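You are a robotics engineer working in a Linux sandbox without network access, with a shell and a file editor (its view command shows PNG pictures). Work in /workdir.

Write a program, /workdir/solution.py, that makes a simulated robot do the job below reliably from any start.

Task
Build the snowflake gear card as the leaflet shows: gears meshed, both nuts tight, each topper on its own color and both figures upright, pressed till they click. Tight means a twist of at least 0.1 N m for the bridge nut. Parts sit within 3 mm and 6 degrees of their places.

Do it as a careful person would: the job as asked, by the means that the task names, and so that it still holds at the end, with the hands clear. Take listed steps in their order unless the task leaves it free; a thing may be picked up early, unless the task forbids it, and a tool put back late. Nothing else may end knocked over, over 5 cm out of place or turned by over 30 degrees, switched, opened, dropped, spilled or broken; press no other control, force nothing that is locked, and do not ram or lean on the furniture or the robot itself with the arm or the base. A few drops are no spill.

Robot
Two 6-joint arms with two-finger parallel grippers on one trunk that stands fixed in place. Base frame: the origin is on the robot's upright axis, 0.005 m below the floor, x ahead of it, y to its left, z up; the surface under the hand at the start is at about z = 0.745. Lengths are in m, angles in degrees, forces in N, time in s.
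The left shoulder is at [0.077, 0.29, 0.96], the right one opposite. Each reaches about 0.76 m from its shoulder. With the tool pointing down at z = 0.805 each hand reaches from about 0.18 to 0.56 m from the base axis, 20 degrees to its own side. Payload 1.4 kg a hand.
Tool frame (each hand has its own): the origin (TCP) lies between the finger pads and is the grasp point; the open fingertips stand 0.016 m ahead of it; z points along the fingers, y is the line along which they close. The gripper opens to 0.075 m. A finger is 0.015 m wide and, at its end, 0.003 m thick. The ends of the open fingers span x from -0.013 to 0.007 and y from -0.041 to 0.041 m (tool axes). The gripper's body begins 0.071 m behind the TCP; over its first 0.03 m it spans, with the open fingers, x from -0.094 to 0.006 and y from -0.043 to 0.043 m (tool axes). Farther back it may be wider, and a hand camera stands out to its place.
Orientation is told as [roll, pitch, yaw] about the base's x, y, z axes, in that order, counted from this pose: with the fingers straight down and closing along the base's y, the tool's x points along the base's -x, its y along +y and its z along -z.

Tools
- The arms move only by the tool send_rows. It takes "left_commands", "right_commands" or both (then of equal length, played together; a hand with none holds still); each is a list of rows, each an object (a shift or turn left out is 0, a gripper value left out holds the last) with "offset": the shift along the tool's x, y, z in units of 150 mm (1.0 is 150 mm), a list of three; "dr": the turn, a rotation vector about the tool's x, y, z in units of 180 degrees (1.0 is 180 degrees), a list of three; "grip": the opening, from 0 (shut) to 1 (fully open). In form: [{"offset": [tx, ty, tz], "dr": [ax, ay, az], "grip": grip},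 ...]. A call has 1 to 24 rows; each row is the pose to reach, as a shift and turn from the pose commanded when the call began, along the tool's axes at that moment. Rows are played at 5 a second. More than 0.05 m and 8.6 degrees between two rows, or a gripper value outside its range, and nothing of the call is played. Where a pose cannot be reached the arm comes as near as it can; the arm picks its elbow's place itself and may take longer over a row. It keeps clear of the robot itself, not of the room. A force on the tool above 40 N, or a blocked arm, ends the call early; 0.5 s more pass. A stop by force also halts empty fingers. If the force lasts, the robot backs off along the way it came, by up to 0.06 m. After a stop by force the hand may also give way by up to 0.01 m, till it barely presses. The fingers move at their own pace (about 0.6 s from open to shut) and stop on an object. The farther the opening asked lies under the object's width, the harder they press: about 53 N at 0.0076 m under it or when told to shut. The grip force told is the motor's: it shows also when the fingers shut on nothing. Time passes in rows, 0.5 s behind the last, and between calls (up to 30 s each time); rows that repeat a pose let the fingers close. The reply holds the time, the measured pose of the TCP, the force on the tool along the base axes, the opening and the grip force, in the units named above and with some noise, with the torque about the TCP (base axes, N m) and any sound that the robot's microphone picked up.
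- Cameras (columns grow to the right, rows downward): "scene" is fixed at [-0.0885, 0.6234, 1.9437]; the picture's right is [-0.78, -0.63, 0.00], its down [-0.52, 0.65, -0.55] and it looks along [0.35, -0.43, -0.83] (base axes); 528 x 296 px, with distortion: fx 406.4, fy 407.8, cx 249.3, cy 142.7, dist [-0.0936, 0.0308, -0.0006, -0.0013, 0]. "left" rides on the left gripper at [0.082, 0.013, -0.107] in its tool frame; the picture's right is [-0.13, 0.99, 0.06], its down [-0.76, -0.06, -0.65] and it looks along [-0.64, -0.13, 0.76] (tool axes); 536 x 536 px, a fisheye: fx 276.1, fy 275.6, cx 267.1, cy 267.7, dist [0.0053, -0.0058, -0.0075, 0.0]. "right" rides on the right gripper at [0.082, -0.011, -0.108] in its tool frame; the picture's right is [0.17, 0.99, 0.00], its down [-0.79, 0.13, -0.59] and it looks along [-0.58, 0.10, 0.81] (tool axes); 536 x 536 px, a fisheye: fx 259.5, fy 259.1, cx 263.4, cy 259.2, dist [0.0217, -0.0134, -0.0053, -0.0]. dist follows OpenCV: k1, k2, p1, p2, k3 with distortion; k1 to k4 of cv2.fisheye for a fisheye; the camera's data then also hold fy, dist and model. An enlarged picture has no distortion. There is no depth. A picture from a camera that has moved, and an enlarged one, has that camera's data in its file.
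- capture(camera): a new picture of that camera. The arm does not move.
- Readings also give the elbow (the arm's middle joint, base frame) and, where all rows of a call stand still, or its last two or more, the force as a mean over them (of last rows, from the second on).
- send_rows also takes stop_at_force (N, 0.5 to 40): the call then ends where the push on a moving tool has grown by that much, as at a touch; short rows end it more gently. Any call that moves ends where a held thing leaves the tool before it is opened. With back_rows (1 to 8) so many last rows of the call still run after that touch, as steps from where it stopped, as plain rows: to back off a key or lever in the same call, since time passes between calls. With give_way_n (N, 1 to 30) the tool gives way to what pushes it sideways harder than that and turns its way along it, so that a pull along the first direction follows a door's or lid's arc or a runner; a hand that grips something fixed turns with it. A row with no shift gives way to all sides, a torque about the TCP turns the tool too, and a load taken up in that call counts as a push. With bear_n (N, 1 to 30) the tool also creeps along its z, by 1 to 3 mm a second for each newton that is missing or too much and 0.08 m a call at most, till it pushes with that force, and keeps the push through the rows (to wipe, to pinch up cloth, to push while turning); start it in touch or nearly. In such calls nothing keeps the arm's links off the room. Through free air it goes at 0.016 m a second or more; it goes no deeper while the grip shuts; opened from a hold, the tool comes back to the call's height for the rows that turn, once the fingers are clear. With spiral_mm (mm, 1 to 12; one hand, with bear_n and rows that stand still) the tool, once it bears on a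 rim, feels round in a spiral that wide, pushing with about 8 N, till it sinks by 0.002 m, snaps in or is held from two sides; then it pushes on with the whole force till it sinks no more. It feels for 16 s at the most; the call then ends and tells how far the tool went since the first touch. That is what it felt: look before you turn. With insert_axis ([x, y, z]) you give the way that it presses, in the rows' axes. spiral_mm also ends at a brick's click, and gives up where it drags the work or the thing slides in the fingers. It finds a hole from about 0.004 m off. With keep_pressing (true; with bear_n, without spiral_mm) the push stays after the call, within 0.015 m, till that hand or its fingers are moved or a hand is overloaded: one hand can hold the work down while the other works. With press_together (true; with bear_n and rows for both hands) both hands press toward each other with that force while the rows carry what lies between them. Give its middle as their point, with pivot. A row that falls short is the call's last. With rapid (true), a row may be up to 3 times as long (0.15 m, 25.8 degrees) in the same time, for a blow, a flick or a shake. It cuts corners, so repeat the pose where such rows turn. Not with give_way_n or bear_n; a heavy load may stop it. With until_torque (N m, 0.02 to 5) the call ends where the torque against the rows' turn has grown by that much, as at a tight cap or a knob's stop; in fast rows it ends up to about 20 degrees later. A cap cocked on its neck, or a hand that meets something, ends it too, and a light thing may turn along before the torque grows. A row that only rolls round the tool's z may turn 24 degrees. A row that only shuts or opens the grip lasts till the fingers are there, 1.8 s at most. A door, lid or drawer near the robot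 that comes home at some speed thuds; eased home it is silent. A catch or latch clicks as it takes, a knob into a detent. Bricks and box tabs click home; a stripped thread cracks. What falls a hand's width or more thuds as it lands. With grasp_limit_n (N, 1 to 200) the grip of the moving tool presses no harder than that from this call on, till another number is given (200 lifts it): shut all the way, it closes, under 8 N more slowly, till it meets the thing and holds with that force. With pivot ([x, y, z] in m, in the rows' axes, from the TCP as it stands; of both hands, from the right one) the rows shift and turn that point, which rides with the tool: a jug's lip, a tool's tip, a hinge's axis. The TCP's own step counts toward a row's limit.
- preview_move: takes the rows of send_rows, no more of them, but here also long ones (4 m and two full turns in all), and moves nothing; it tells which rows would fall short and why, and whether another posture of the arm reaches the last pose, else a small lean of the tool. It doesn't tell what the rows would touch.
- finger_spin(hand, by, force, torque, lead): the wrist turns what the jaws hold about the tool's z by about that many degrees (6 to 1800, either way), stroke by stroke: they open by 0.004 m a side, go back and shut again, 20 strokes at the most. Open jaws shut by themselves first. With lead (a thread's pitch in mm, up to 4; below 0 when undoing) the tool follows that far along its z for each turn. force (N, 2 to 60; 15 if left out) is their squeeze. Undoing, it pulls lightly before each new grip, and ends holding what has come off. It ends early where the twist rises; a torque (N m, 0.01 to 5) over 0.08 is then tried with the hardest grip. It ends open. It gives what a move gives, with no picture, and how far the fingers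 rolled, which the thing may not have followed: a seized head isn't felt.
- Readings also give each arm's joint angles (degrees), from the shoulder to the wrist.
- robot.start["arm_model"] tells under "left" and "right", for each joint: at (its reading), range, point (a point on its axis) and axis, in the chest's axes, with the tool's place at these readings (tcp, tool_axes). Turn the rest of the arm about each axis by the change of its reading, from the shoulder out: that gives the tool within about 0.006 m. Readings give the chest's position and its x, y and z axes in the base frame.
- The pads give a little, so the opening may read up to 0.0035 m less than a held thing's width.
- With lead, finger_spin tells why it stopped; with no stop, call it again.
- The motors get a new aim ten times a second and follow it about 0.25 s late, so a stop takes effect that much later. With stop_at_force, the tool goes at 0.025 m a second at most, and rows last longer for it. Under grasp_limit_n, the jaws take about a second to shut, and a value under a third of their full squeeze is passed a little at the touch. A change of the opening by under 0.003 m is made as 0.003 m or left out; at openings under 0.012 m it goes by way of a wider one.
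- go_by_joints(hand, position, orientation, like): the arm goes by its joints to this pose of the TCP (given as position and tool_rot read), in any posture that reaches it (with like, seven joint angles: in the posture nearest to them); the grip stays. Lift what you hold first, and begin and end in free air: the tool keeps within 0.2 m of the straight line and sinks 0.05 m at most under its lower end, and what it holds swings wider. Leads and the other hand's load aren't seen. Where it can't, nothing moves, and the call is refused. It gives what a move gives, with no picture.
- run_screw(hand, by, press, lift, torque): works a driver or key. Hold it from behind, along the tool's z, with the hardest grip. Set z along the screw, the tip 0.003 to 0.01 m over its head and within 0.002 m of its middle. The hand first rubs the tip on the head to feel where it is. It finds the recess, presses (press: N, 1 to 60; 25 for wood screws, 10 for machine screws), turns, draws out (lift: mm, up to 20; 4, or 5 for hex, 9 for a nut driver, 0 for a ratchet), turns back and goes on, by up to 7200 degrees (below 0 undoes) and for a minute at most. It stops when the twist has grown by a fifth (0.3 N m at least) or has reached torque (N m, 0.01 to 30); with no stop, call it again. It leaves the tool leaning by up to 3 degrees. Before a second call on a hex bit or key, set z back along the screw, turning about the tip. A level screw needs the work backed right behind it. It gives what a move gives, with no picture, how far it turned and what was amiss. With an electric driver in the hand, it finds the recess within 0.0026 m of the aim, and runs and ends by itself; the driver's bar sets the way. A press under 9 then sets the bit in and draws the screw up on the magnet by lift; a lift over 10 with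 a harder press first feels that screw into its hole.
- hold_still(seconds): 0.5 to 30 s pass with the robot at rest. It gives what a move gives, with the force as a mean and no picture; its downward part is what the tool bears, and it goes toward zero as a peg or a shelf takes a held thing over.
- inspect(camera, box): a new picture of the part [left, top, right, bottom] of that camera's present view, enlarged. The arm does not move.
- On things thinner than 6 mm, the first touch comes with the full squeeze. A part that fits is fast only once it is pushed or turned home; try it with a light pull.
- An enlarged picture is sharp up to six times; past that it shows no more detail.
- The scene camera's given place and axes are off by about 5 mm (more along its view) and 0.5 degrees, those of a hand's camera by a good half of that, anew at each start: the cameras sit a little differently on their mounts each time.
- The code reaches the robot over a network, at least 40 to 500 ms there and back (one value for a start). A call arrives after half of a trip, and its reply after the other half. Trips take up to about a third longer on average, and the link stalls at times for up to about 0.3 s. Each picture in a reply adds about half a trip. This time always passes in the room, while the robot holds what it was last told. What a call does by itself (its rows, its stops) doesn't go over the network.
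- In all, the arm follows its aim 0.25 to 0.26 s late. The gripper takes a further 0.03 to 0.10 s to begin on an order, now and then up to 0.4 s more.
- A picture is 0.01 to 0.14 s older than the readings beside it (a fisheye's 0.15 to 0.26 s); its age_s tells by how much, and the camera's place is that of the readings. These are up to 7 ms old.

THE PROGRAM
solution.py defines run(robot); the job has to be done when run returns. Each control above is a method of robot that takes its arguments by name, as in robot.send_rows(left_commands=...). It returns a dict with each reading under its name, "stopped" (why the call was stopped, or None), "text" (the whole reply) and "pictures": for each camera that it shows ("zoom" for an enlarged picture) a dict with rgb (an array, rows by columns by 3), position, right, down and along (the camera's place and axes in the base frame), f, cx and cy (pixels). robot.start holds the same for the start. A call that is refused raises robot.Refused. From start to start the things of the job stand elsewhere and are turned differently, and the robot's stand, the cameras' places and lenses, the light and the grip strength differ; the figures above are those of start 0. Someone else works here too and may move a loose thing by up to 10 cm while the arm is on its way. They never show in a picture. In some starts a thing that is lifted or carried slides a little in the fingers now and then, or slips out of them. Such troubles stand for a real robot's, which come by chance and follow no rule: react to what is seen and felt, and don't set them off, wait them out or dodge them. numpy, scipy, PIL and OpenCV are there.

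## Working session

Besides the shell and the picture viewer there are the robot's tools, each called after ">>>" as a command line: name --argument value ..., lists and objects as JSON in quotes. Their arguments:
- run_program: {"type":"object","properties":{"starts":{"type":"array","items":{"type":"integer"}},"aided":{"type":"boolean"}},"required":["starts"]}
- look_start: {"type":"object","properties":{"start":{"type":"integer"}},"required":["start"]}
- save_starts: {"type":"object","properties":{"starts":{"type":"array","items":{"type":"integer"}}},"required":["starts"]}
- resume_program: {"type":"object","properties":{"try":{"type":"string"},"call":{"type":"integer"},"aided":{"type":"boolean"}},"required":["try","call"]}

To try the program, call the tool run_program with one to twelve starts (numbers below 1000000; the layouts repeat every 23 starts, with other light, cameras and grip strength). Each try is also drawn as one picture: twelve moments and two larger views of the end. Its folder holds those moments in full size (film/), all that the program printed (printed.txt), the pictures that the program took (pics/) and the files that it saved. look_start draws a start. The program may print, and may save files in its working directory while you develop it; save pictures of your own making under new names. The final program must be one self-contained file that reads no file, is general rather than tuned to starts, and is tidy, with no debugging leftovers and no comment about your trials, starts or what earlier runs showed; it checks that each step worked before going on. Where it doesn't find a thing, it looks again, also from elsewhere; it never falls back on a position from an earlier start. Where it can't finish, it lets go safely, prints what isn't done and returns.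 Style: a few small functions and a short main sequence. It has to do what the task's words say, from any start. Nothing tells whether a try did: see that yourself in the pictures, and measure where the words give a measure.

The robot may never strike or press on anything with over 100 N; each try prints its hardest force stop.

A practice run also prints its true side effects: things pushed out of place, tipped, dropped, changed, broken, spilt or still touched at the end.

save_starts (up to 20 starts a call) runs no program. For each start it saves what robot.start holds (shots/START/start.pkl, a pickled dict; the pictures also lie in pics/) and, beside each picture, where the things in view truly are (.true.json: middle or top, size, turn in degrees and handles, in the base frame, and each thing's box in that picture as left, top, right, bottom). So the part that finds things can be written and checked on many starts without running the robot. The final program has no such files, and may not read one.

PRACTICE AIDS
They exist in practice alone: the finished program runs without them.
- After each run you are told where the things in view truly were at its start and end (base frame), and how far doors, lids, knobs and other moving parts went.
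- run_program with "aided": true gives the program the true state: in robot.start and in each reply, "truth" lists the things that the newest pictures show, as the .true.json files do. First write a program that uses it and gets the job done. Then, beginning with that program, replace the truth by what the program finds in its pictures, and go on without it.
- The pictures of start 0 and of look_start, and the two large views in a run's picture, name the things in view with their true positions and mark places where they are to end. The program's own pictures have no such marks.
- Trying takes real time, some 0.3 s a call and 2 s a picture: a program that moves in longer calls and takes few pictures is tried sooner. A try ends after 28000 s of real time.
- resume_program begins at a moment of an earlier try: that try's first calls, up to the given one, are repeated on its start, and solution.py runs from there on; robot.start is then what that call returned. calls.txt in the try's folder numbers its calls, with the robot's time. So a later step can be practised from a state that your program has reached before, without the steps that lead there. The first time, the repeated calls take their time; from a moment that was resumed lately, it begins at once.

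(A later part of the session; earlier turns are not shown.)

View /tmp/m.png

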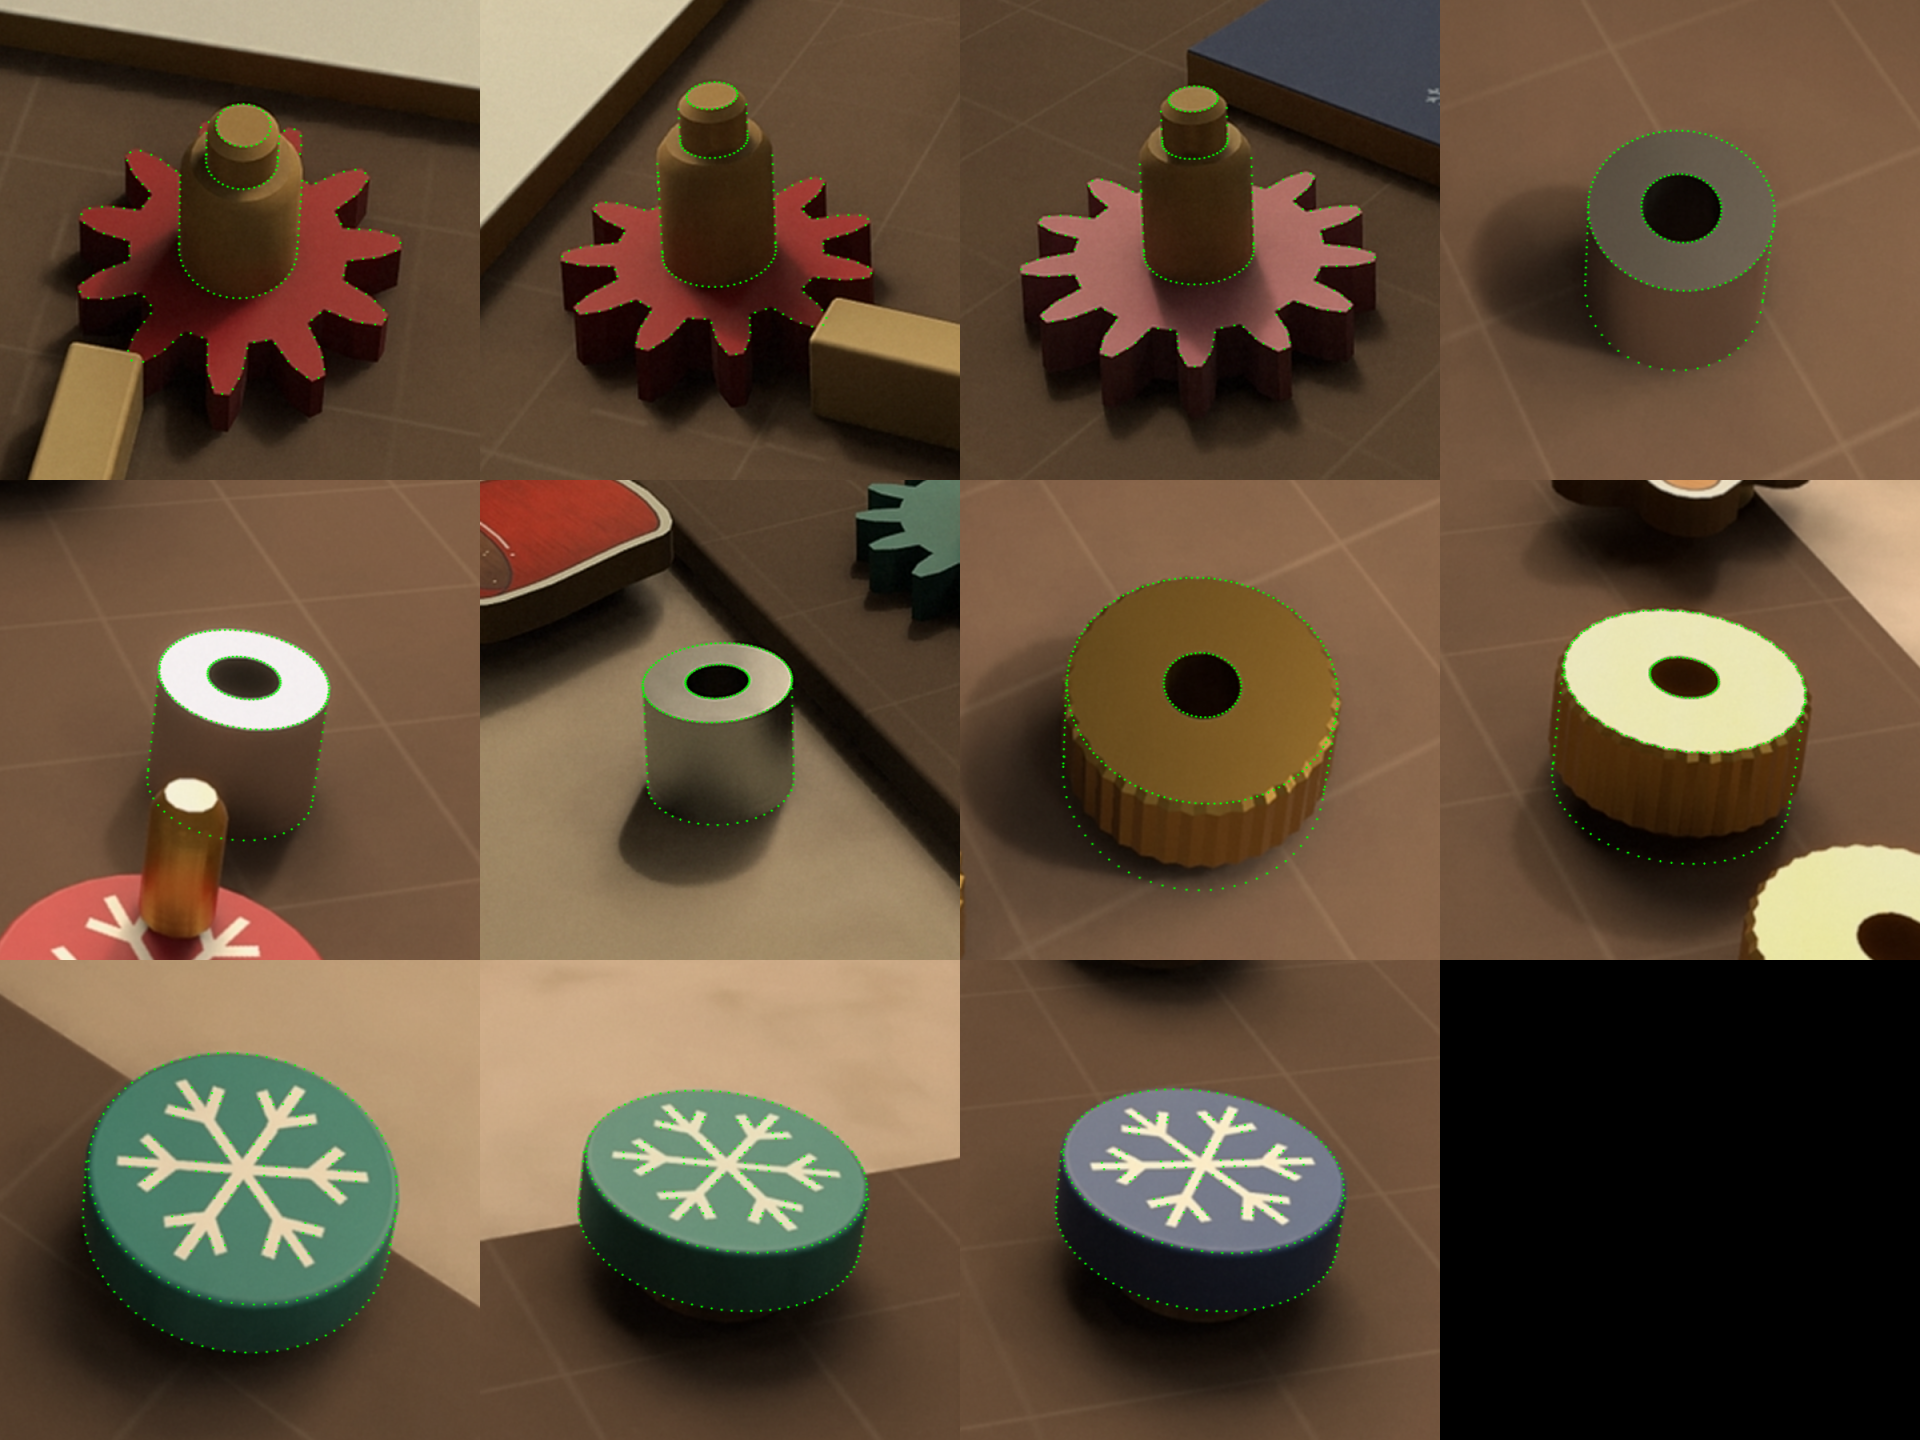

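>>> run_program --starts '[1,2,3,4,5,6,7,8,9,10,11,12]' --aided true

```text
start 1: the program ran to its end; ended at 215 s after 114 calls; force stops 0; side effects: none; picture: runs/014_start1/film.png
truly, at the start (base frame, m): red gear middle [0.262, 0.05, 0.755], turned 82.0 degrees; green gear middle [0.579, 0.308, 0.755], turned -68.0 degrees; yellow gear middle [0.309, 0.191, 0.755], turned 65.0 degrees; blue gear middle [0.514, 0.27, 0.755], turned 107.0 degrees; pink gear middle [0.58, 0.258, 0.755], turned -64.0 degrees; teal gear middle [0.434, 0.311, 0.755], turned 51.0 degrees; steel spacer middle [0.349, 0.264, 0.749], turned -113.0 degrees; steel spacer middle [0.351, -0.206, 0.749], turned -90.0 degrees; white bridge strip middle [0.259, -0.193, 0.745], turned 92.0 degrees; red snowflake topper middle [0.486, -0.2, 0.754], turned 57.0 degrees; green snowflake topper middle [0.57, -0.128, 0.748], turned -74.0 degrees; yellow snowflake topper middle [0.572, -0.28, 0.748], turned -95.0 degrees; blue snowflake topper middle [0.524, -0.281, 0.748], turned 17.0 degrees; pink snowflake topper middle [0.463, -0.308, 0.748], turned -158.0 degrees; teal snowflake topper middle [0.586, -0.214, 0.748], turned 51.0 degrees; bridge nut middle [0.323, 0.023, 0.749], turned 77.0 degrees
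truly, at the end (base frame, m): red gear middle [0.262, 0.05, 0.755], turned 82.0 degrees; green gear middle [0.579, 0.308, 0.755], turned -68.0 degrees; yellow gear middle [0.309, 0.191, 0.755], turned 65.0 degrees; blue gear middle [0.514, 0.27, 0.755], turned 107.0 degrees; pink gear middle [0.58, 0.258, 0.755], turned -64.0 degrees; teal gear middle [0.434, 0.311, 0.755], turned 51.0 degrees; steel spacer middle [0.349, 0.264, 0.749], turned -113.0 degrees; steel spacer middle [0.351, -0.206, 0.749], turned -90.0 degrees; white bridge strip middle [0.259, -0.193, 0.745], turned 92.0 degrees; red snowflake topper middle [0.486, -0.2, 0.754], turned 57.0 degrees; green snowflake topper middle [0.57, -0.128, 0.748], turned -74.0 degrees; yellow snowflake topper middle [0.572, -0.28, 0.748], turned -95.0 degrees; blue snowflake topper middle [0.524, -0.281, 0.748], turned 17.0 degrees; pink snowflake topper middle [0.463, -0.308, 0.748], turned -158.0 degrees; teal snowflake topper middle [0.586, -0.214, 0.748], turned 51.0 degrees; bridge nut middle [0.323, 0.023, 0.749], turned 77.0 degrees

start 2: the program ran to its end; ended at 180 s after 112 calls; force stops 0; side effects: none; picture: runs/014_start2/film.png
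truly, at the start (base frame, m): red gear middle [0.451, 0.15, 0.765], turned 33.0 degrees; green gear middle [0.508, 0.347, 0.763], turned -106.0 degrees; yellow gear middle [0.417, 0.29, 0.765], turned 10.0 degrees; blue gear middle [0.516, 0.213, 0.765], turned 125.0 degrees; pink gear middle [0.601, 0.3, 0.765], turned 154.0 degrees; teal gear middle [0.315, 0.268, 0.765], turned -15.0 degrees; steel spacer middle [0.367, 0.053, 0.759], turned -89.0 degrees; steel spacer middle [0.534, -0.296, 0.759], turned -133.0 degrees; white bridge strip middle [0.4, -0.203, 0.762], turned -89.0 degrees; red snowflake topper middle [0.556, -0.185, 0.764], turned 156.0 degrees; green snowflake topper middle [0.635, 0.021, 0.759], turned -118.0 degrees; yellow snowflake topper middle [0.647, -0.249, 0.759], turned -79.0 degrees; blue snowflake topper middle [0.699, -0.308, 0.753], turned 167.0 degrees; pink snowflake topper middle [0.371, -0.366, 0.759], turned 170.0 degrees; teal snowflake topper middle [0.637, -0.297, 0.759], turned -137.0 degrees; bridge nut middle [0.561, -0.336, 0.759], turned -58.0 degrees
truly, at the end (base frame, m): red gear middle [0.451, 0.15, 0.765], turned 33.0 degrees; green gear middle [0.508, 0.347, 0.763], turned -106.0 degrees; yellow gear middle [0.417, 0.29, 0.765], turned 10.0 degrees; blue gear middle [0.516, 0.213, 0.765], turned 125.0 degrees; pink gear middle [0.601, 0.3, 0.765], turned 154.0 degrees; teal gear middle [0.315, 0.268, 0.765], turned -15.0 degrees; steel spacer middle [0.367, 0.053, 0.759], turned -89.0 degrees; steel spacer middle [0.534, -0.296, 0.759], turned -133.0 degrees; white bridge strip middle [0.4, -0.203, 0.762], turned -89.0 degrees; red snowflake topper middle [0.556, -0.185, 0.764], turned 156.0 degrees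; green snowflake topper middle [0.635, 0.021, 0.759], turned -118.0 degrees; yellow snowflake topper middle [0.647, -0.249, 0.759], turned -79.0 degrees; blue snowflake topper middle [0.699, -0.308, 0.753], turned 167.0 degrees; pink snowflake topper middle [0.371, -0.366, 0.759], turned 170.0 degrees; teal snowflake topper middle [0.637, -0.297, 0.759], turned -137.0 degrees; bridge nut middle [0.561, -0.336, 0.759], turned -58.0 degrees

start 3: the program ran to its end; ended at 208 s after 113 calls; force stops 0; side effects: none; picture: runs/014_start3/film.png
truly, at the start (base frame, m): red gear middle [0.441, 0.217, 0.759], turned 9.0 degrees; green gear middle [0.496, 0.302, 0.759], turned -83.0 degrees; yellow gear middle [0.324, 0.017, 0.757], turned -87.0 degrees; blue gear middle [0.591, 0.303, 0.759], turned 26.0 degrees; pink gear middle [0.624, 0.189, 0.759], turned -70.0 degrees; teal gear middle [0.406, 0.319, 0.759], turned -58.0 degrees; steel spacer middle [0.337, 0.309, 0.752], turned -34.0 degrees; steel spacer middle [0.428, -0.272, 0.752], turned -27.0 degrees; white bridge strip middle [0.389, -0.011, 0.757], turned 98.0 degrees; red snowflake topper middle [0.451, -0.039, 0.758], turned -167.0 degrees; green snowflake topper middle [0.681, -0.095, 0.752], turned -160.0 degrees; yellow snowflake topper middle [0.579, -0.219, 0.752], turned 108.0 degrees; blue snowflake topper middle [0.368, -0.246, 0.752], turned -149.0 degrees; pink snowflake topper middle [0.607, -0.297, 0.752], turned 57.0 degrees; teal snowflake topper middle [0.724, -0.289, 0.746], turned -173.0 degrees; bridge nut middle [0.473, -0.319, 0.752], turned -171.0 degrees
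truly, at the end (base frame, m): red gear middle [0.441, 0.217, 0.759], turned 9.0 degrees; green gear middle [0.496, 0.302, 0.759], turned -83.0 degrees; yellow gear middle [0.324, 0.017, 0.757], turned -87.0 degrees; blue gear middle [0.591, 0.303, 0.759], turned 26.0 degrees; pink gear middle [0.624, 0.189, 0.759], turned -70.0 degrees; teal gear middle [0.406, 0.319, 0.759], turned -58.0 degrees; steel spacer middle [0.337, 0.309, 0.752], turned -34.0 degrees; steel spacer middle [0.428, -0.272, 0.752], turned -27.0 degrees; white bridge strip middle [0.389, -0.011, 0.757], turned 98.0 degrees; red snowflake topper middle [0.451, -0.039, 0.758], turned -167.0 degrees; green snowflake topper middle [0.681, -0.095, 0.752], turned -160.0 degrees; yellow snowflake topper middle [0.579, -0.219, 0.752], turned 108.0 degrees; blue snowflake topper middle [0.368, -0.246, 0.752], turned -149.0 degrees; pink snowflake topper middle [0.607, -0.297, 0.752], turned 57.0 degrees; teal snowflake topper middle [0.724, -0.289, 0.746], turned -173.0 degrees; bridge nut middle [0.473, -0.319, 0.752], turned -171.0 degrees

start 4: the program ran to its end; ended at 198 s after 113 calls; force stops 0; side effects: none; picture: runs/014_start4/film.png
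truly, at the start (base frame, m): red gear middle [0.311, 0.322, 0.759], turned 178.0 degrees; green gear middle [0.368, 0.354, 0.757], turned -163.0 degrees; yellow gear middle [0.486, 0.318, 0.759], turned 68.0 degrees; blue gear middle [0.566, 0.219, 0.759], turned 60.0 degrees; pink gear middle [0.724, 0.319, 0.753], turned 169.0 degrees; teal gear middle [0.438, 0.342, 0.758], turned 175.0 degrees; steel spacer middle [0.446, 0.247, 0.753], turned -89.0 degrees; steel spacer middle [0.371, -0.367, 0.747], turned -122.0 degrees; white bridge strip middle [0.343, -0.003, 0.759], turned 71.0 degrees; red snowflake topper middle [0.451, -0.274, 0.758], turned 42.0 degrees; green snowflake topper middle [0.378, -0.28, 0.753], turned 11.0 degrees; yellow snowflake topper middle [0.684, -0.226, 0.747], turned 178.0 degrees; blue snowflake topper middle [0.587, -0.304, 0.753], turned -74.0 degrees; pink snowflake topper middle [0.595, -0.222, 0.753], turned 89.0 degrees; teal snowflake topper middle [0.536, -0.314, 0.753], turned -139.0 degrees; bridge nut middle [0.471, -0.186, 0.753], turned -29.0 degrees
truly, at the end (base frame, m): red gear middle [0.311, 0.322, 0.759], turned 178.0 degrees; green gear middle [0.368, 0.354, 0.757], turned -163.0 degrees; yellow gear middle [0.486, 0.318, 0.759], turned 68.0 degrees; blue gear middle [0.566, 0.219, 0.759], turned 60.0 degrees; pink gear middle [0.724, 0.319, 0.753], turned 169.0 degrees; teal gear middle [0.438, 0.342, 0.758], turned 175.0 degrees; steel spacer middle [0.446, 0.247, 0.753], turned -89.0 degrees; white bridge strip middle [0.343, -0.003, 0.759], turned 71.0 degrees; red snowflake topper middle [0.451, -0.274, 0.758], turned 42.0 degrees; green snowflake topper middle [0.378, -0.28, 0.753], turned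 11.0 degrees; yellow snowflake topper middle [0.684, -0.226, 0.747], turned 178.0 degrees; blue snowflake topper middle [0.587, -0.304, 0.753], turned -74.0 degrees; pink snowflake topper middle [0.595, -0.222, 0.753], turned 89.0 degrees; teal snowflake topper middle [0.536, -0.314, 0.753], turned -139.0 degrees; bridge nut middle [0.471, -0.186, 0.753], turned -29.0 degrees; bridge nut middle [0.457, -0.368, 0.747], turned -28.0 degrees

start 5: the program ran to its end; ended at 197 s after 114 calls; force stops 0; side effects: none; picture: runs/014_start5/film.png
truly, at the start (base frame, m): red gear middle [0.467, 0.252, 0.752], turned 40.0 degrees; green gear middle [0.332, 0.338, 0.752], turned 102.0 degrees; yellow gear middle [0.57, 0.355, 0.75], turned 130.0 degrees; blue gear middle [0.531, 0.197, 0.752], turned -82.0 degrees; pink gear middle [0.596, 0.04, 0.752], turned 80.0 degrees; teal gear middle [0.333, 0.215, 0.752], turned -17.0 degrees; steel spacer middle [0.383, 0.049, 0.745], turned 95.0 degrees; steel spacer middle [0.303, -0.137, 0.745], turned 153.0 degrees; white bridge strip middle [0.334, -0.109, 0.75], turned -88.0 degrees; red snowflake topper middle [0.35, -0.327, 0.751], turned -7.0 degrees; green snowflake topper middle [0.544, -0.187, 0.745], turned 69.0 degrees; yellow snowflake topper middle [0.641, -0.349, 0.74], turned -139.0 degrees; blue snowflake topper middle [0.548, -0.228, 0.745], turned 36.0 degrees; pink snowflake topper middle [0.406, -0.357, 0.745], turned -100.0 degrees; teal snowflake topper middle [0.711, -0.287, 0.74], turned 146.0 degrees; bridge nut middle [0.293, -0.202, 0.745], turned 67.0 degrees
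truly, at the end (base frame, m): red gear middle [0.467, 0.252, 0.752], turned 40.0 degrees; green gear middle [0.332, 0.338, 0.752], turned 102.0 degrees; yellow gear middle [0.57, 0.355, 0.75], turned 130.0 degrees; blue gear middle [0.531, 0.197, 0.752], turned -82.0 degrees; pink gear middle [0.596, 0.04, 0.752], turned 80.0 degrees; teal gear middle [0.333, 0.215, 0.752], turned -17.0 degrees; steel spacer middle [0.383, 0.049, 0.745], turned 95.0 degrees; steel spacer middle [0.303, -0.137, 0.745], turned 153.0 degrees; white bridge strip middle [0.334, -0.109, 0.75], turned -88.0 degrees; red snowflake topper middle [0.35, -0.327, 0.751], turned -7.0 degrees; green snowflake topper middle [0.544, -0.187, 0.745], turned 69.0 degrees; yellow snowflake topper middle [0.641, -0.349, 0.74], turned -139.0 degrees; blue snowflake topper middle [0.548, -0.228, 0.745], turned 36.0 degrees; pink snowflake topper middle [0.406, -0.357, 0.745], turned -100.0 degrees; teal snowflake topper middle [0.711, -0.287, 0.74], turned 146.0 degrees; bridge nut middle [0.293, -0.202, 0.745], turned 67.0 degrees

start 6: the program ran to its end; ended at 176 s after 113 calls; force stops 0; side effects: none; picture: runs/014_start6/film.png
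truly, at the start (base frame, m): red gear middle [0.349, -0.061, 0.764], turned 148.0 degrees; green gear middle [0.325, 0.248, 0.764], turned -174.0 degrees; yellow gear middle [0.394, 0.265, 0.764], turned 58.0 degrees; blue gear middle [0.587, 0.323, 0.764], turned -179.0 degrees; pink gear middle [0.629, 0.209, 0.764], turned 42.0 degrees; teal gear middle [0.495, 0.336, 0.764], turned 149.0 degrees; steel spacer middle [0.332, 0.316, 0.757], turned -89.0 degrees; steel spacer middle [0.54, -0.342, 0.755], turned 99.0 degrees; white bridge strip middle [0.398, 0.009, 0.763], turned -79.0 degrees; red snowflake topper middle [0.338, -0.119, 0.757], turned 25.0 degrees; green snowflake topper middle [0.635, 0.109, 0.757], turned 144.0 degrees; yellow snowflake topper middle [0.61, -0.192, 0.757], turned 81.0 degrees; blue snowflake topper middle [0.369, -0.269, 0.757], turned 155.0 degrees; pink snowflake topper middle [0.641, -0.228, 0.757], turned -150.0 degrees; teal snowflake topper middle [0.65, -0.128, 0.757], turned -160.0 degrees; bridge nut middle [0.344, -0.197, 0.753], turned -166.0 degrees
truly, at the end (base frame, m): red gear middle [0.349, -0.061, 0.764], turned 148.0 degrees; green gear middle [0.325, 0.248, 0.764], turned -174.0 degrees; yellow gear middle [0.394, 0.265, 0.764], turned 58.0 degrees; blue gear middle [0.587, 0.323, 0.764], turned -179.0 degrees; pink gear middle [0.629, 0.209, 0.764], turned 42.0 degrees; teal gear middle [0.495, 0.336, 0.764], turned 149.0 degrees; steel spacer middle [0.332, 0.316, 0.757], turned -89.0 degrees; steel spacer middle [0.54, -0.342, 0.755], turned 99.0 degrees; white bridge strip middle [0.398, 0.009, 0.763], turned -79.0 degrees; red snowflake topper middle [0.338, -0.119, 0.757], turned 25.0 degrees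; green snowflake topper middle [0.635, 0.109, 0.757], turned 144.0 degrees; yellow snowflake topper middle [0.61, -0.192, 0.757], turned 81.0 degrees; blue snowflake topper middle [0.369, -0.269, 0.757], turned 155.0 degrees; pink snowflake topper middle [0.641, -0.228, 0.757], turned -150.0 degrees; teal snowflake topper middle [0.65, -0.128, 0.757], turned -160.0 degrees; bridge nut middle [0.344, -0.197, 0.753], turned -166.0 degrees

start 7: the program ran to its end; ended at 181 s after 114 calls; force stops 0; side effects: none; picture: runs/014_start7/film.png
truly, at the start (base frame, m): red gear middle [0.616, 0.434, 0.761], turned 149.0 degrees; green gear middle [0.436, 0.25, 0.763], turned 4.0 degrees; yellow gear middle [0.311, 0.091, 0.763], turned -174.0 degrees; blue gear middle [0.703, 0.369, 0.758], turned 138.0 degrees; pink gear middle [0.514, 0.278, 0.763], turned -72.0 degrees; teal gear middle [0.484, 0.383, 0.763], turned 116.0 degrees; steel spacer middle [0.287, 0.417, 0.751], turned -123.0 degrees; steel spacer middle [0.302, -0.166, 0.757], turned -147.0 degrees; white bridge strip middle [0.402, -0.228, 0.761], turned -3.0 degrees; red snowflake topper middle [0.384, 0.047, 0.762], turned -33.0 degrees; green snowflake topper middle [0.592, -0.085, 0.757], turned 31.0 degrees; yellow snowflake topper middle [0.343, -0.114, 0.757], turned 76.0 degrees; blue snowflake topper middle [0.528, -0.276, 0.757], turned 141.0 degrees; pink snowflake topper middle [0.58, -0.173, 0.757], turned 62.0 degrees; teal snowflake topper middle [0.605, 0.033, 0.757], turned 137.0 degrees; bridge nut middle [0.396, 0.097, 0.757], turned 139.0 degrees
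truly, at the end (base frame, m): red gear middle [0.616, 0.434, 0.761], turned 149.0 degrees; green gear middle [0.436, 0.25, 0.763], turned 4.0 degrees; yellow gear middle [0.311, 0.091, 0.763], turned -174.0 degrees; blue gear middle [0.703, 0.369, 0.758], turned 138.0 degrees; pink gear middle [0.514, 0.278, 0.763], turned -72.0 degrees; teal gear middle [0.484, 0.383, 0.763], turned 116.0 degrees; steel spacer middle [0.287, 0.417, 0.751], turned -123.0 degrees; white bridge strip middle [0.402, -0.228, 0.761], turned -3.0 degrees; red snowflake topper middle [0.384, 0.047, 0.762], turned -33.0 degrees; green snowflake topper middle [0.592, -0.085, 0.757], turned 31.0 degrees; yellow snowflake topper middle [0.343, -0.114, 0.757], turned 76.0 degrees; blue snowflake topper middle [0.528, -0.276, 0.757], turned 141.0 degrees; pink snowflake topper middle [0.58, -0.173, 0.757], turned 62.0 degrees; teal snowflake topper middle [0.605, 0.033, 0.757], turned 137.0 degrees; bridge nut middle [0.396, 0.097, 0.757], turned 139.0 degrees; bridge nut middle [0.359, -0.058, 0.757], turned 125.0 degrees

start 8: the program ran to its end; ended at 220 s after 114 calls; force stops 0; side effects: none; picture: runs/014_start8/film.png
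truly, at the start (base frame, m): red gear middle [0.226, 0.255, 0.752], turned -58.0 degrees; green gear middle [0.353, 0.274, 0.752], turned 83.0 degrees; yellow gear middle [0.455, 0.394, 0.752], turned -125.0 degrees; blue gear middle [0.507, 0.325, 0.752], turned -72.0 degrees; pink gear middle [0.484, 0.251, 0.752], turned 30.0 degrees; teal gear middle [0.214, 0.142, 0.752], turned -83.0 degrees; steel spacer middle [0.41, 0.331, 0.746], turned 52.0 degrees; steel spacer middle [0.309, -0.014, 0.746], turned -92.0 degrees; white bridge strip middle [0.267, 0.063, 0.752], turned 89.0 degrees; red snowflake topper middle [0.317, 0.055, 0.751], turned 26.0 degrees; green snowflake topper middle [0.584, -0.211, 0.74], turned -121.0 degrees; yellow snowflake topper middle [0.512, -0.156, 0.746], turned -113.0 degrees; blue snowflake topper middle [0.504, -0.197, 0.746], turned 78.0 degrees; pink snowflake topper middle [0.332, -0.231, 0.746], turned -159.0 degrees; teal snowflake topper middle [0.491, -0.265, 0.746], turned -65.0 degrees; bridge nut middle [0.337, -0.174, 0.746], turned -126.0 degrees
truly, at the end (base frame, m): red gear middle [0.226, 0.255, 0.752], turned -58.0 degrees; green gear middle [0.353, 0.274, 0.752], turned 83.0 degrees; yellow gear middle [0.455, 0.394, 0.752], turned -125.0 degrees; blue gear middle [0.507, 0.325, 0.752], turned -72.0 degrees; pink gear middle [0.484, 0.251, 0.752], turned 30.0 degrees; teal gear middle [0.214, 0.142, 0.752], turned -83.0 degrees; steel spacer middle [0.41, 0.331, 0.746], turned 52.0 degrees; steel spacer middle [0.309, -0.014, 0.746], turned -92.0 degrees; white bridge strip middle [0.267, 0.063, 0.752], turned 89.0 degrees; red snowflake topper middle [0.317, 0.055, 0.751], turned 26.0 degrees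; green snowflake topper middle [0.584, -0.211, 0.74], turned -121.0 degrees; yellow snowflake topper middle [0.512, -0.156, 0.746], turned -113.0 degrees; blue snowflake topper middle [0.504, -0.197, 0.746], turned 78.0 degrees; teal snowflake topper middle [0.491, -0.265, 0.746], turned -65.0 degrees; bridge nut middle [0.239, -0.138, 0.746], turned -162.0 degrees; gingerbread figure middle [0.32, -0.283, 0.745], turned 132.0 degrees

start 9: the program ran to its end; ended at 233 s after 115 calls; force stops 0; side effects: none; picture: runs/014_start9/film.png
truly, at the start (base frame, m): red gear middle [0.423, 0.323, 0.754], turned -112.0 degrees; green gear middle [0.483, 0.257, 0.754], turned 46.0 degrees; yellow gear middle [0.484, 0.187, 0.754], turned -104.0 degrees; blue gear middle [0.6, 0.323, 0.754], turned 82.0 degrees; pink gear middle [0.566, 0.181, 0.754], turned -104.0 degrees; teal gear middle [0.471, 0.36, 0.754], turned 4.0 degrees; steel spacer middle [0.39, 0.099, 0.748], turned -83.0 degrees; steel spacer middle [0.445, -0.214, 0.748], turned 114.0 degrees; white bridge strip middle [0.318, 0.179, 0.751], turned 98.0 degrees; red snowflake topper middle [0.348, -0.299, 0.753], turned -12.0 degrees; green snowflake topper middle [0.566, -0.186, 0.748], turned -72.0 degrees; yellow snowflake topper middle [0.492, -0.28, 0.748], turned 157.0 degrees; blue snowflake topper middle [0.578, -0.133, 0.748], turned 167.0 degrees; pink snowflake topper middle [0.434, -0.314, 0.748], turned -142.0 degrees; teal snowflake topper middle [0.572, -0.288, 0.748], turned 56.0 degrees; bridge nut middle [0.349, -0.109, 0.748], turned 83.0 degrees
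truly, at the end (base frame, m): red gear middle [0.423, 0.323, 0.754], turned -112.0 degrees; green gear middle [0.483, 0.257, 0.754], turned 46.0 degrees; yellow gear middle [0.484, 0.187, 0.754], turned -104.0 degrees; blue gear middle [0.6, 0.323, 0.754], turned 82.0 degrees; pink gear middle [0.566, 0.181, 0.754], turned -104.0 degrees; teal gear middle [0.471, 0.36, 0.754], turned 4.0 degrees; steel spacer middle [0.39, 0.099, 0.748], turned -83.0 degrees; steel spacer middle [0.445, -0.214, 0.748], turned 114.0 degrees; white bridge strip middle [0.318, 0.179, 0.751], turned 98.0 degrees; red snowflake topper middle [0.348, -0.299, 0.753], turned -12.0 degrees; green snowflake topper middle [0.566, -0.186, 0.748], turned -72.0 degrees; yellow snowflake topper middle [0.492, -0.28, 0.748], turned 157.0 degrees; blue snowflake topper middle [0.578, -0.133, 0.748], turned 167.0 degrees; pink snowflake topper middle [0.434, -0.314, 0.748], turned -142.0 degrees; teal snowflake topper middle [0.572, -0.288, 0.748], turned 56.0 degrees; bridge nut middle [0.349, -0.109, 0.748], turned 83.0 degrees

start 10: the program ran to its end; ended at 192 s after 113 calls; force stops 0; side effects: none; picture: runs/014_start10/film.png
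truly, at the start (base frame, m): red gear middle [0.477, 0.322, 0.756], turned -9.0 degrees; green gear middle [0.595, 0.276, 0.756], turned 168.0 degrees; yellow gear middle [0.37, 0.044, 0.756], turned -7.0 degrees; blue gear middle [0.459, 0.165, 0.756], turned 69.0 degrees; pink gear middle [0.732, 0.261, 0.751], turned 18.0 degrees; teal gear middle [0.555, 0.165, 0.756], turned 22.0 degrees; steel spacer middle [0.467, 0.228, 0.75], turned 88.0 degrees; steel spacer middle [0.478, -0.219, 0.75], turned -168.0 degrees; white bridge strip middle [0.32, -0.055, 0.748], turned 88.0 degrees; red snowflake topper middle [0.426, -0.37, 0.755], turned -171.0 degrees; green snowflake topper middle [0.641, -0.151, 0.75], turned -8.0 degrees; yellow snowflake topper middle [0.656, 0.063, 0.75], turned 131.0 degrees; blue snowflake topper middle [0.59, -0.34, 0.75], turned 1.0 degrees; pink snowflake topper middle [0.34, -0.147, 0.748], turned 34.0 degrees; teal snowflake topper middle [0.635, -0.228, 0.75], turned -114.0 degrees; bridge nut middle [0.406, -0.162, 0.75], turned 46.0 degrees
truly, at the end (base frame, m): red gear middle [0.477, 0.322, 0.756], turned -9.0 degrees; green gear middle [0.595, 0.276, 0.756], turned 168.0 degrees; yellow gear middle [0.37, 0.044, 0.756], turned -7.0 degrees; blue gear middle [0.459, 0.165, 0.756], turned 69.0 degrees; pink gear middle [0.732, 0.261, 0.751], turned 18.0 degrees; teal gear middle [0.555, 0.165, 0.756], turned 22.0 degrees; steel spacer middle [0.467, 0.228, 0.75], turned 88.0 degrees; steel spacer middle [0.478, -0.219, 0.75], turned -168.0 degrees; white bridge strip middle [0.32, -0.055, 0.748], turned 88.0 degrees; red snowflake topper middle [0.426, -0.37, 0.755], turned -171.0 degrees; green snowflake topper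 middle [0.641, -0.151, 0.75], turned -8.0 degrees; yellow snowflake topper middle [0.656, 0.063, 0.75], turned 131.0 degrees; blue snowflake topper middle [0.59, -0.34, 0.75], turned 1.0 degrees; pink snowflake topper middle [0.34, -0.147, 0.748], turned 34.0 degrees; teal snowflake topper middle [0.635, -0.228, 0.75], turned -114.0 degrees; bridge nut middle [0.406, -0.162, 0.75], turned 46.0 degrees

start 11: the program ran to its end; ended at 223 s after 115 calls; force stops 0; side effects: none; picture: runs/014_start11/film.png
truly, at the start (base frame, m): red gear middle [0.444, 0.279, 0.767], turned -111.0 degrees; green gear middle [0.581, 0.319, 0.767], turned 105.0 degrees; yellow gear middle [0.321, 0.36, 0.767], turned 142.0 degrees; blue gear middle [0.452, 0.342, 0.767], turned 165.0 degrees; pink gear middle [0.519, 0.219, 0.767], turned 37.0 degrees; teal gear middle [0.364, 0.26, 0.767], turned -111.0 degrees; steel spacer middle [0.23, 0.223, 0.761], turned -177.0 degrees; steel spacer middle [0.185, -0.221, 0.761], turned -146.0 degrees; white bridge strip middle [0.219, -0.039, 0.767], turned 81.0 degrees; red snowflake topper middle [0.315, -0.03, 0.766], turned -19.0 degrees; green snowflake topper middle [0.348, -0.221, 0.761], turned -4.0 degrees; yellow snowflake topper middle [0.507, -0.201, 0.761], turned 120.0 degrees; blue snowflake topper middle [0.506, -0.248, 0.761], turned 56.0 degrees; pink snowflake topper middle [0.441, -0.275, 0.761], turned 16.0 degrees; teal snowflake topper middle [0.503, -0.082, 0.761], turned -19.0 degrees; bridge nut middle [0.457, -0.332, 0.755], turned 37.0 degrees
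truly, at the end (base frame, m): red gear middle [0.444, 0.279, 0.767], turned -111.0 degrees; green gear middle [0.581, 0.319, 0.767], turned 105.0 degrees; yellow gear middle [0.321, 0.36, 0.767], turned 142.0 degrees; blue gear middle [0.452, 0.342, 0.767], turned 165.0 degrees; pink gear middle [0.519, 0.219, 0.767], turned 37.0 degrees; teal gear middle [0.364, 0.26, 0.767], turned -111.0 degrees; steel spacer middle [0.23, 0.223, 0.761], turned -177.0 degrees; steel spacer middle [0.185, -0.221, 0.761], turned -146.0 degrees; white bridge strip middle [0.219, -0.039, 0.767], turned 81.0 degrees; red snowflake topper middle [0.315, -0.03, 0.766], turned -19.0 degrees; green snowflake topper middle [0.348, -0.221, 0.761], turned -4.0 degrees; yellow snowflake topper middle [0.507, -0.201, 0.761], turned 120.0 degrees; blue snowflake topper middle [0.506, -0.248, 0.761], turned 56.0 degrees; pink snowflake topper middle [0.441, -0.275, 0.761], turned 16.0 degrees; teal snowflake topper middle [0.503, -0.082, 0.761], turned -19.0 degrees; bridge nut middle [0.457, -0.332, 0.755], turned 37.0 degrees

start 12: the program ran to its end; ended at 231 s after 113 calls; force stops 0; side effects: none; picture: runs/014_start12/film.png
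truly, at the start (base frame, m): red gear middle [0.304, 0.059, 0.765], turned -157.0 degrees; green gear middle [0.326, 0.273, 0.764], turned -24.0 degrees; yellow gear middle [0.236, 0.202, 0.763], turned -141.0 degrees; blue gear middle [0.534, 0.209, 0.765], turned 113.0 degrees; pink gear middle [0.509, 0.147, 0.765], turned -130.0 degrees; teal gear middle [0.356, 0.194, 0.765], turned -130.0 degrees; steel spacer middle [0.399, 0.247, 0.759], turned 81.0 degrees; steel spacer middle [0.325, -0.073, 0.759], turned 178.0 degrees; white bridge strip middle [0.258, -0.144, 0.763], turned -90.0 degrees; red snowflake topper middle [0.327, -0.252, 0.764], turned -32.0 degrees; green snowflake topper middle [0.532, -0.262, 0.759], turned 132.0 degrees; yellow snowflake topper middle [0.522, -0.317, 0.759], turned -114.0 degrees; blue snowflake topper middle [0.525, -0.057, 0.759], turned -155.0 degrees; pink snowflake topper middle [0.198, -0.363, 0.753], turned -104.0 degrees; teal snowflake topper middle [0.544, -0.098, 0.759], turned -72.0 degrees; bridge nut middle [0.272, -0.389, 0.759], turned 85.0 degrees
truly, at the end (base frame, m): red gear middle [0.304, 0.059, 0.765], turned -157.0 degrees; green gear middle [0.326, 0.273, 0.764], turned -24.0 degrees; yellow gear middle [0.236, 0.202, 0.763], turned -141.0 degrees; blue gear middle [0.534, 0.209, 0.765], turned 113.0 degrees; pink gear middle [0.509, 0.147, 0.765], turned -130.0 degrees; teal gear middle [0.356, 0.194, 0.765], turned -130.0 degrees; steel spacer middle [0.399, 0.247, 0.759], turned 81.0 degrees; steel spacer middle [0.325, -0.073, 0.759], turned 178.0 degrees; white bridge strip middle [0.258, -0.144, 0.763], turned -90.0 degrees; red snowflake topper middle [0.327, -0.252, 0.764],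 turned -32.0 degrees; green snowflake topper middle [0.532, -0.262, 0.759], turned 132.0 degrees; yellow snowflake topper middle [0.522, -0.317, 0.759], turned -114.0 degrees; blue snowflake topper middle [0.525, -0.057, 0.759], turned -155.0 degrees; teal snowflake topper middle [0.544, -0.098, 0.759], turned -72.0 degrees; bridge nut middle [0.272, -0.389, 0.759], turned 85.0 degrees; bridge nut middle [0.199, -0.421, 0.757], turned 62.0 degrees
```

```bash
cd /workdir; rm -rf runs/*/pics/../pics_old; for d in runs/014_start* runs/012_start*; do rm -rf $d/pics; done; ln -sfn 013_start0 runs/014_start0; for s in 1 2 3 4 5 6 7 8 9 10 11 12; do echo "s$s $(cat runs/014_start$s/log.txt | cut -c1-260 | tr '\n' ' ')"; done
```

```text
s1 56|125 cal [462.73 -10.57 752.04] 1.2300511216806196 [0.98 0.68 0.9  0.76 0.73 1.73 1.47 0.98 1.05 0.75 0.87 1.1  1.36 0.41 0.64 0.65 0.46 0.85 0.85 0.62 0.65 0.5  0.37 0.46] 9.268166338 56|125 unit true 1.2290409090909091 
s2 55|102 cal [535.93 -35.54 761.92] 1.196264700922223 [0.61 0.61 0.51 0.3  0.49 0.31 0.29 0.64 0.13 2.78 0.37 0.35 0.96 0.38 0.54 0.53 2.62 0.48 0.71 0.61 1.54 0.61 1.47 0.84] 9.466967346 55|102 unit true 1.1966977272727273 
s3 56|118 cal [553.64   4.79 754.73] 1.3490267394339062 [1.02 0.61 0.5  0.19 0.29 0.42 0.35 0.62 0.43 0.29 0.7  0.43 0.79 0.79 0.48 0.81 0.41 0.86 0.68 0.22 1.36 0.98 0.65 0.79] 8.876498925 56|118 unit true 1.3537931818181816 
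s4 56|113 cal [491.13   4.43 755.32] 1.3266092618216823 [0.78 2.25 6.2  7.21 1.27 1.05 0.59 1.22 2.43 7.32 7.84 1.06 0.91 0.67 0.68 0.61 0.37 1.02 0.64 0.32 0.68 1.08 0.66 0.36] 10.159508679 56|113 unit true 1.3260704545454545 
s5 56|115 cal [481.77  -8.4  746.74] 1.2586665773329528 [6.32 1.32 2.99 5.05 0.85 7.25 7.09 7.5  6.95 4.83 0.45 6.44 0.87 0.51 0.62 0.47 0.3  1.16 0.16 0.49 0.58 0.53 0.65 0.45] 10.897749378 56|115 unit true 1.261384090909091 
s6 56|101 cal [547.76  17.35 757.33] 1.3935048226123892 [0.56 0.32 0.58 0.36 0.47 0.32 0.38 0.28 0.41 0.44 0.79 0.78 0.52 0.54 1.31 0.69 0.84 2.25 0.69 0.83 0.81 0.8  0.35] 8.959952148000001 56|101 unit true 1.3953772727272724 
s7 56|105 cal [500.8   60.57 756.72] 1.3092534835368133 [0.72 0.45 0.72 0.41 0.26 0.25 0.33 0.16 0.55 0.5  0.32 0.29 1.01 0.8  0.88 0.64 0.5  1.47 0.17 0.44 0.52 1.19 1.09 0.61] 8.476766777 56|105 unit true 1.3122090909090907 
s8 56|127 cal [419.5   50.49 747.43] 1.3408201783454556 [1.13 0.88 1.98 0.89 0.52 0.85 0.9  1.1  1.14 0.4  1.05 0.89 0.64 0.42 1.01 0.76 0.5  1.57 1.04 1.17 0.67 0.42 0.78 0.62] 9.521712937 56|127 unit true 1.3445522727272725 
s9 57|135 cal [482.98  11.63 750.43] 1.1972655968878663 [0.45 0.46 0.79 0.36 0.7  0.66 0.7  0.39 0.78 0.89 0.53 1.01 0.33 0.6  0.31 0.18 0.35 0.33 0.22 0.44 0.33 0.44 0.12 0.39] 9.075406548 57|135 unit true 1.2013181818181817 
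s10 56|107 cal [531.61 -20.52 753.43] 1.2593869392273922 [0.61 0.63 0.44 0.25 0.26 0.58 0.16 0.79 0.44 0.18 0.42 0.66 0.64 1.91 1.95 1.32 1.06 2.31 2.49 2.11 1.41 1.46 3.38 1.75] 10.217876598 56|107 unit true 1.261384090909091 
s11 57|128 cal [415.48  37.66 761.93] 1.2401394325828126 [0.53 0.74 0.64 0.54 0.41 0.41 0.09 0.42 0.28 0.32 0.16 0.2  0.76 0.73 0.23 0.3  0.59 1.14 0.28 0.28 0.33 0.31 0.49 0.37] 8.888330757999999 57|128 unit true 1.242902272727273 
s12 56|133 cal [ 430.97 -106.65  757.77] 1.2766272917892698 [0.7  1.98 0.87 0.77 1.54 0.19 0.97 1.12 1.85 3.35 0.37 0.26 0.87 0.67 0.14 0.48 0.46 0.8  0.7  0.43 0.62 0.45 0.23 0.45] 9.863702169 56|133 unit true 1.2798659090909092 
```

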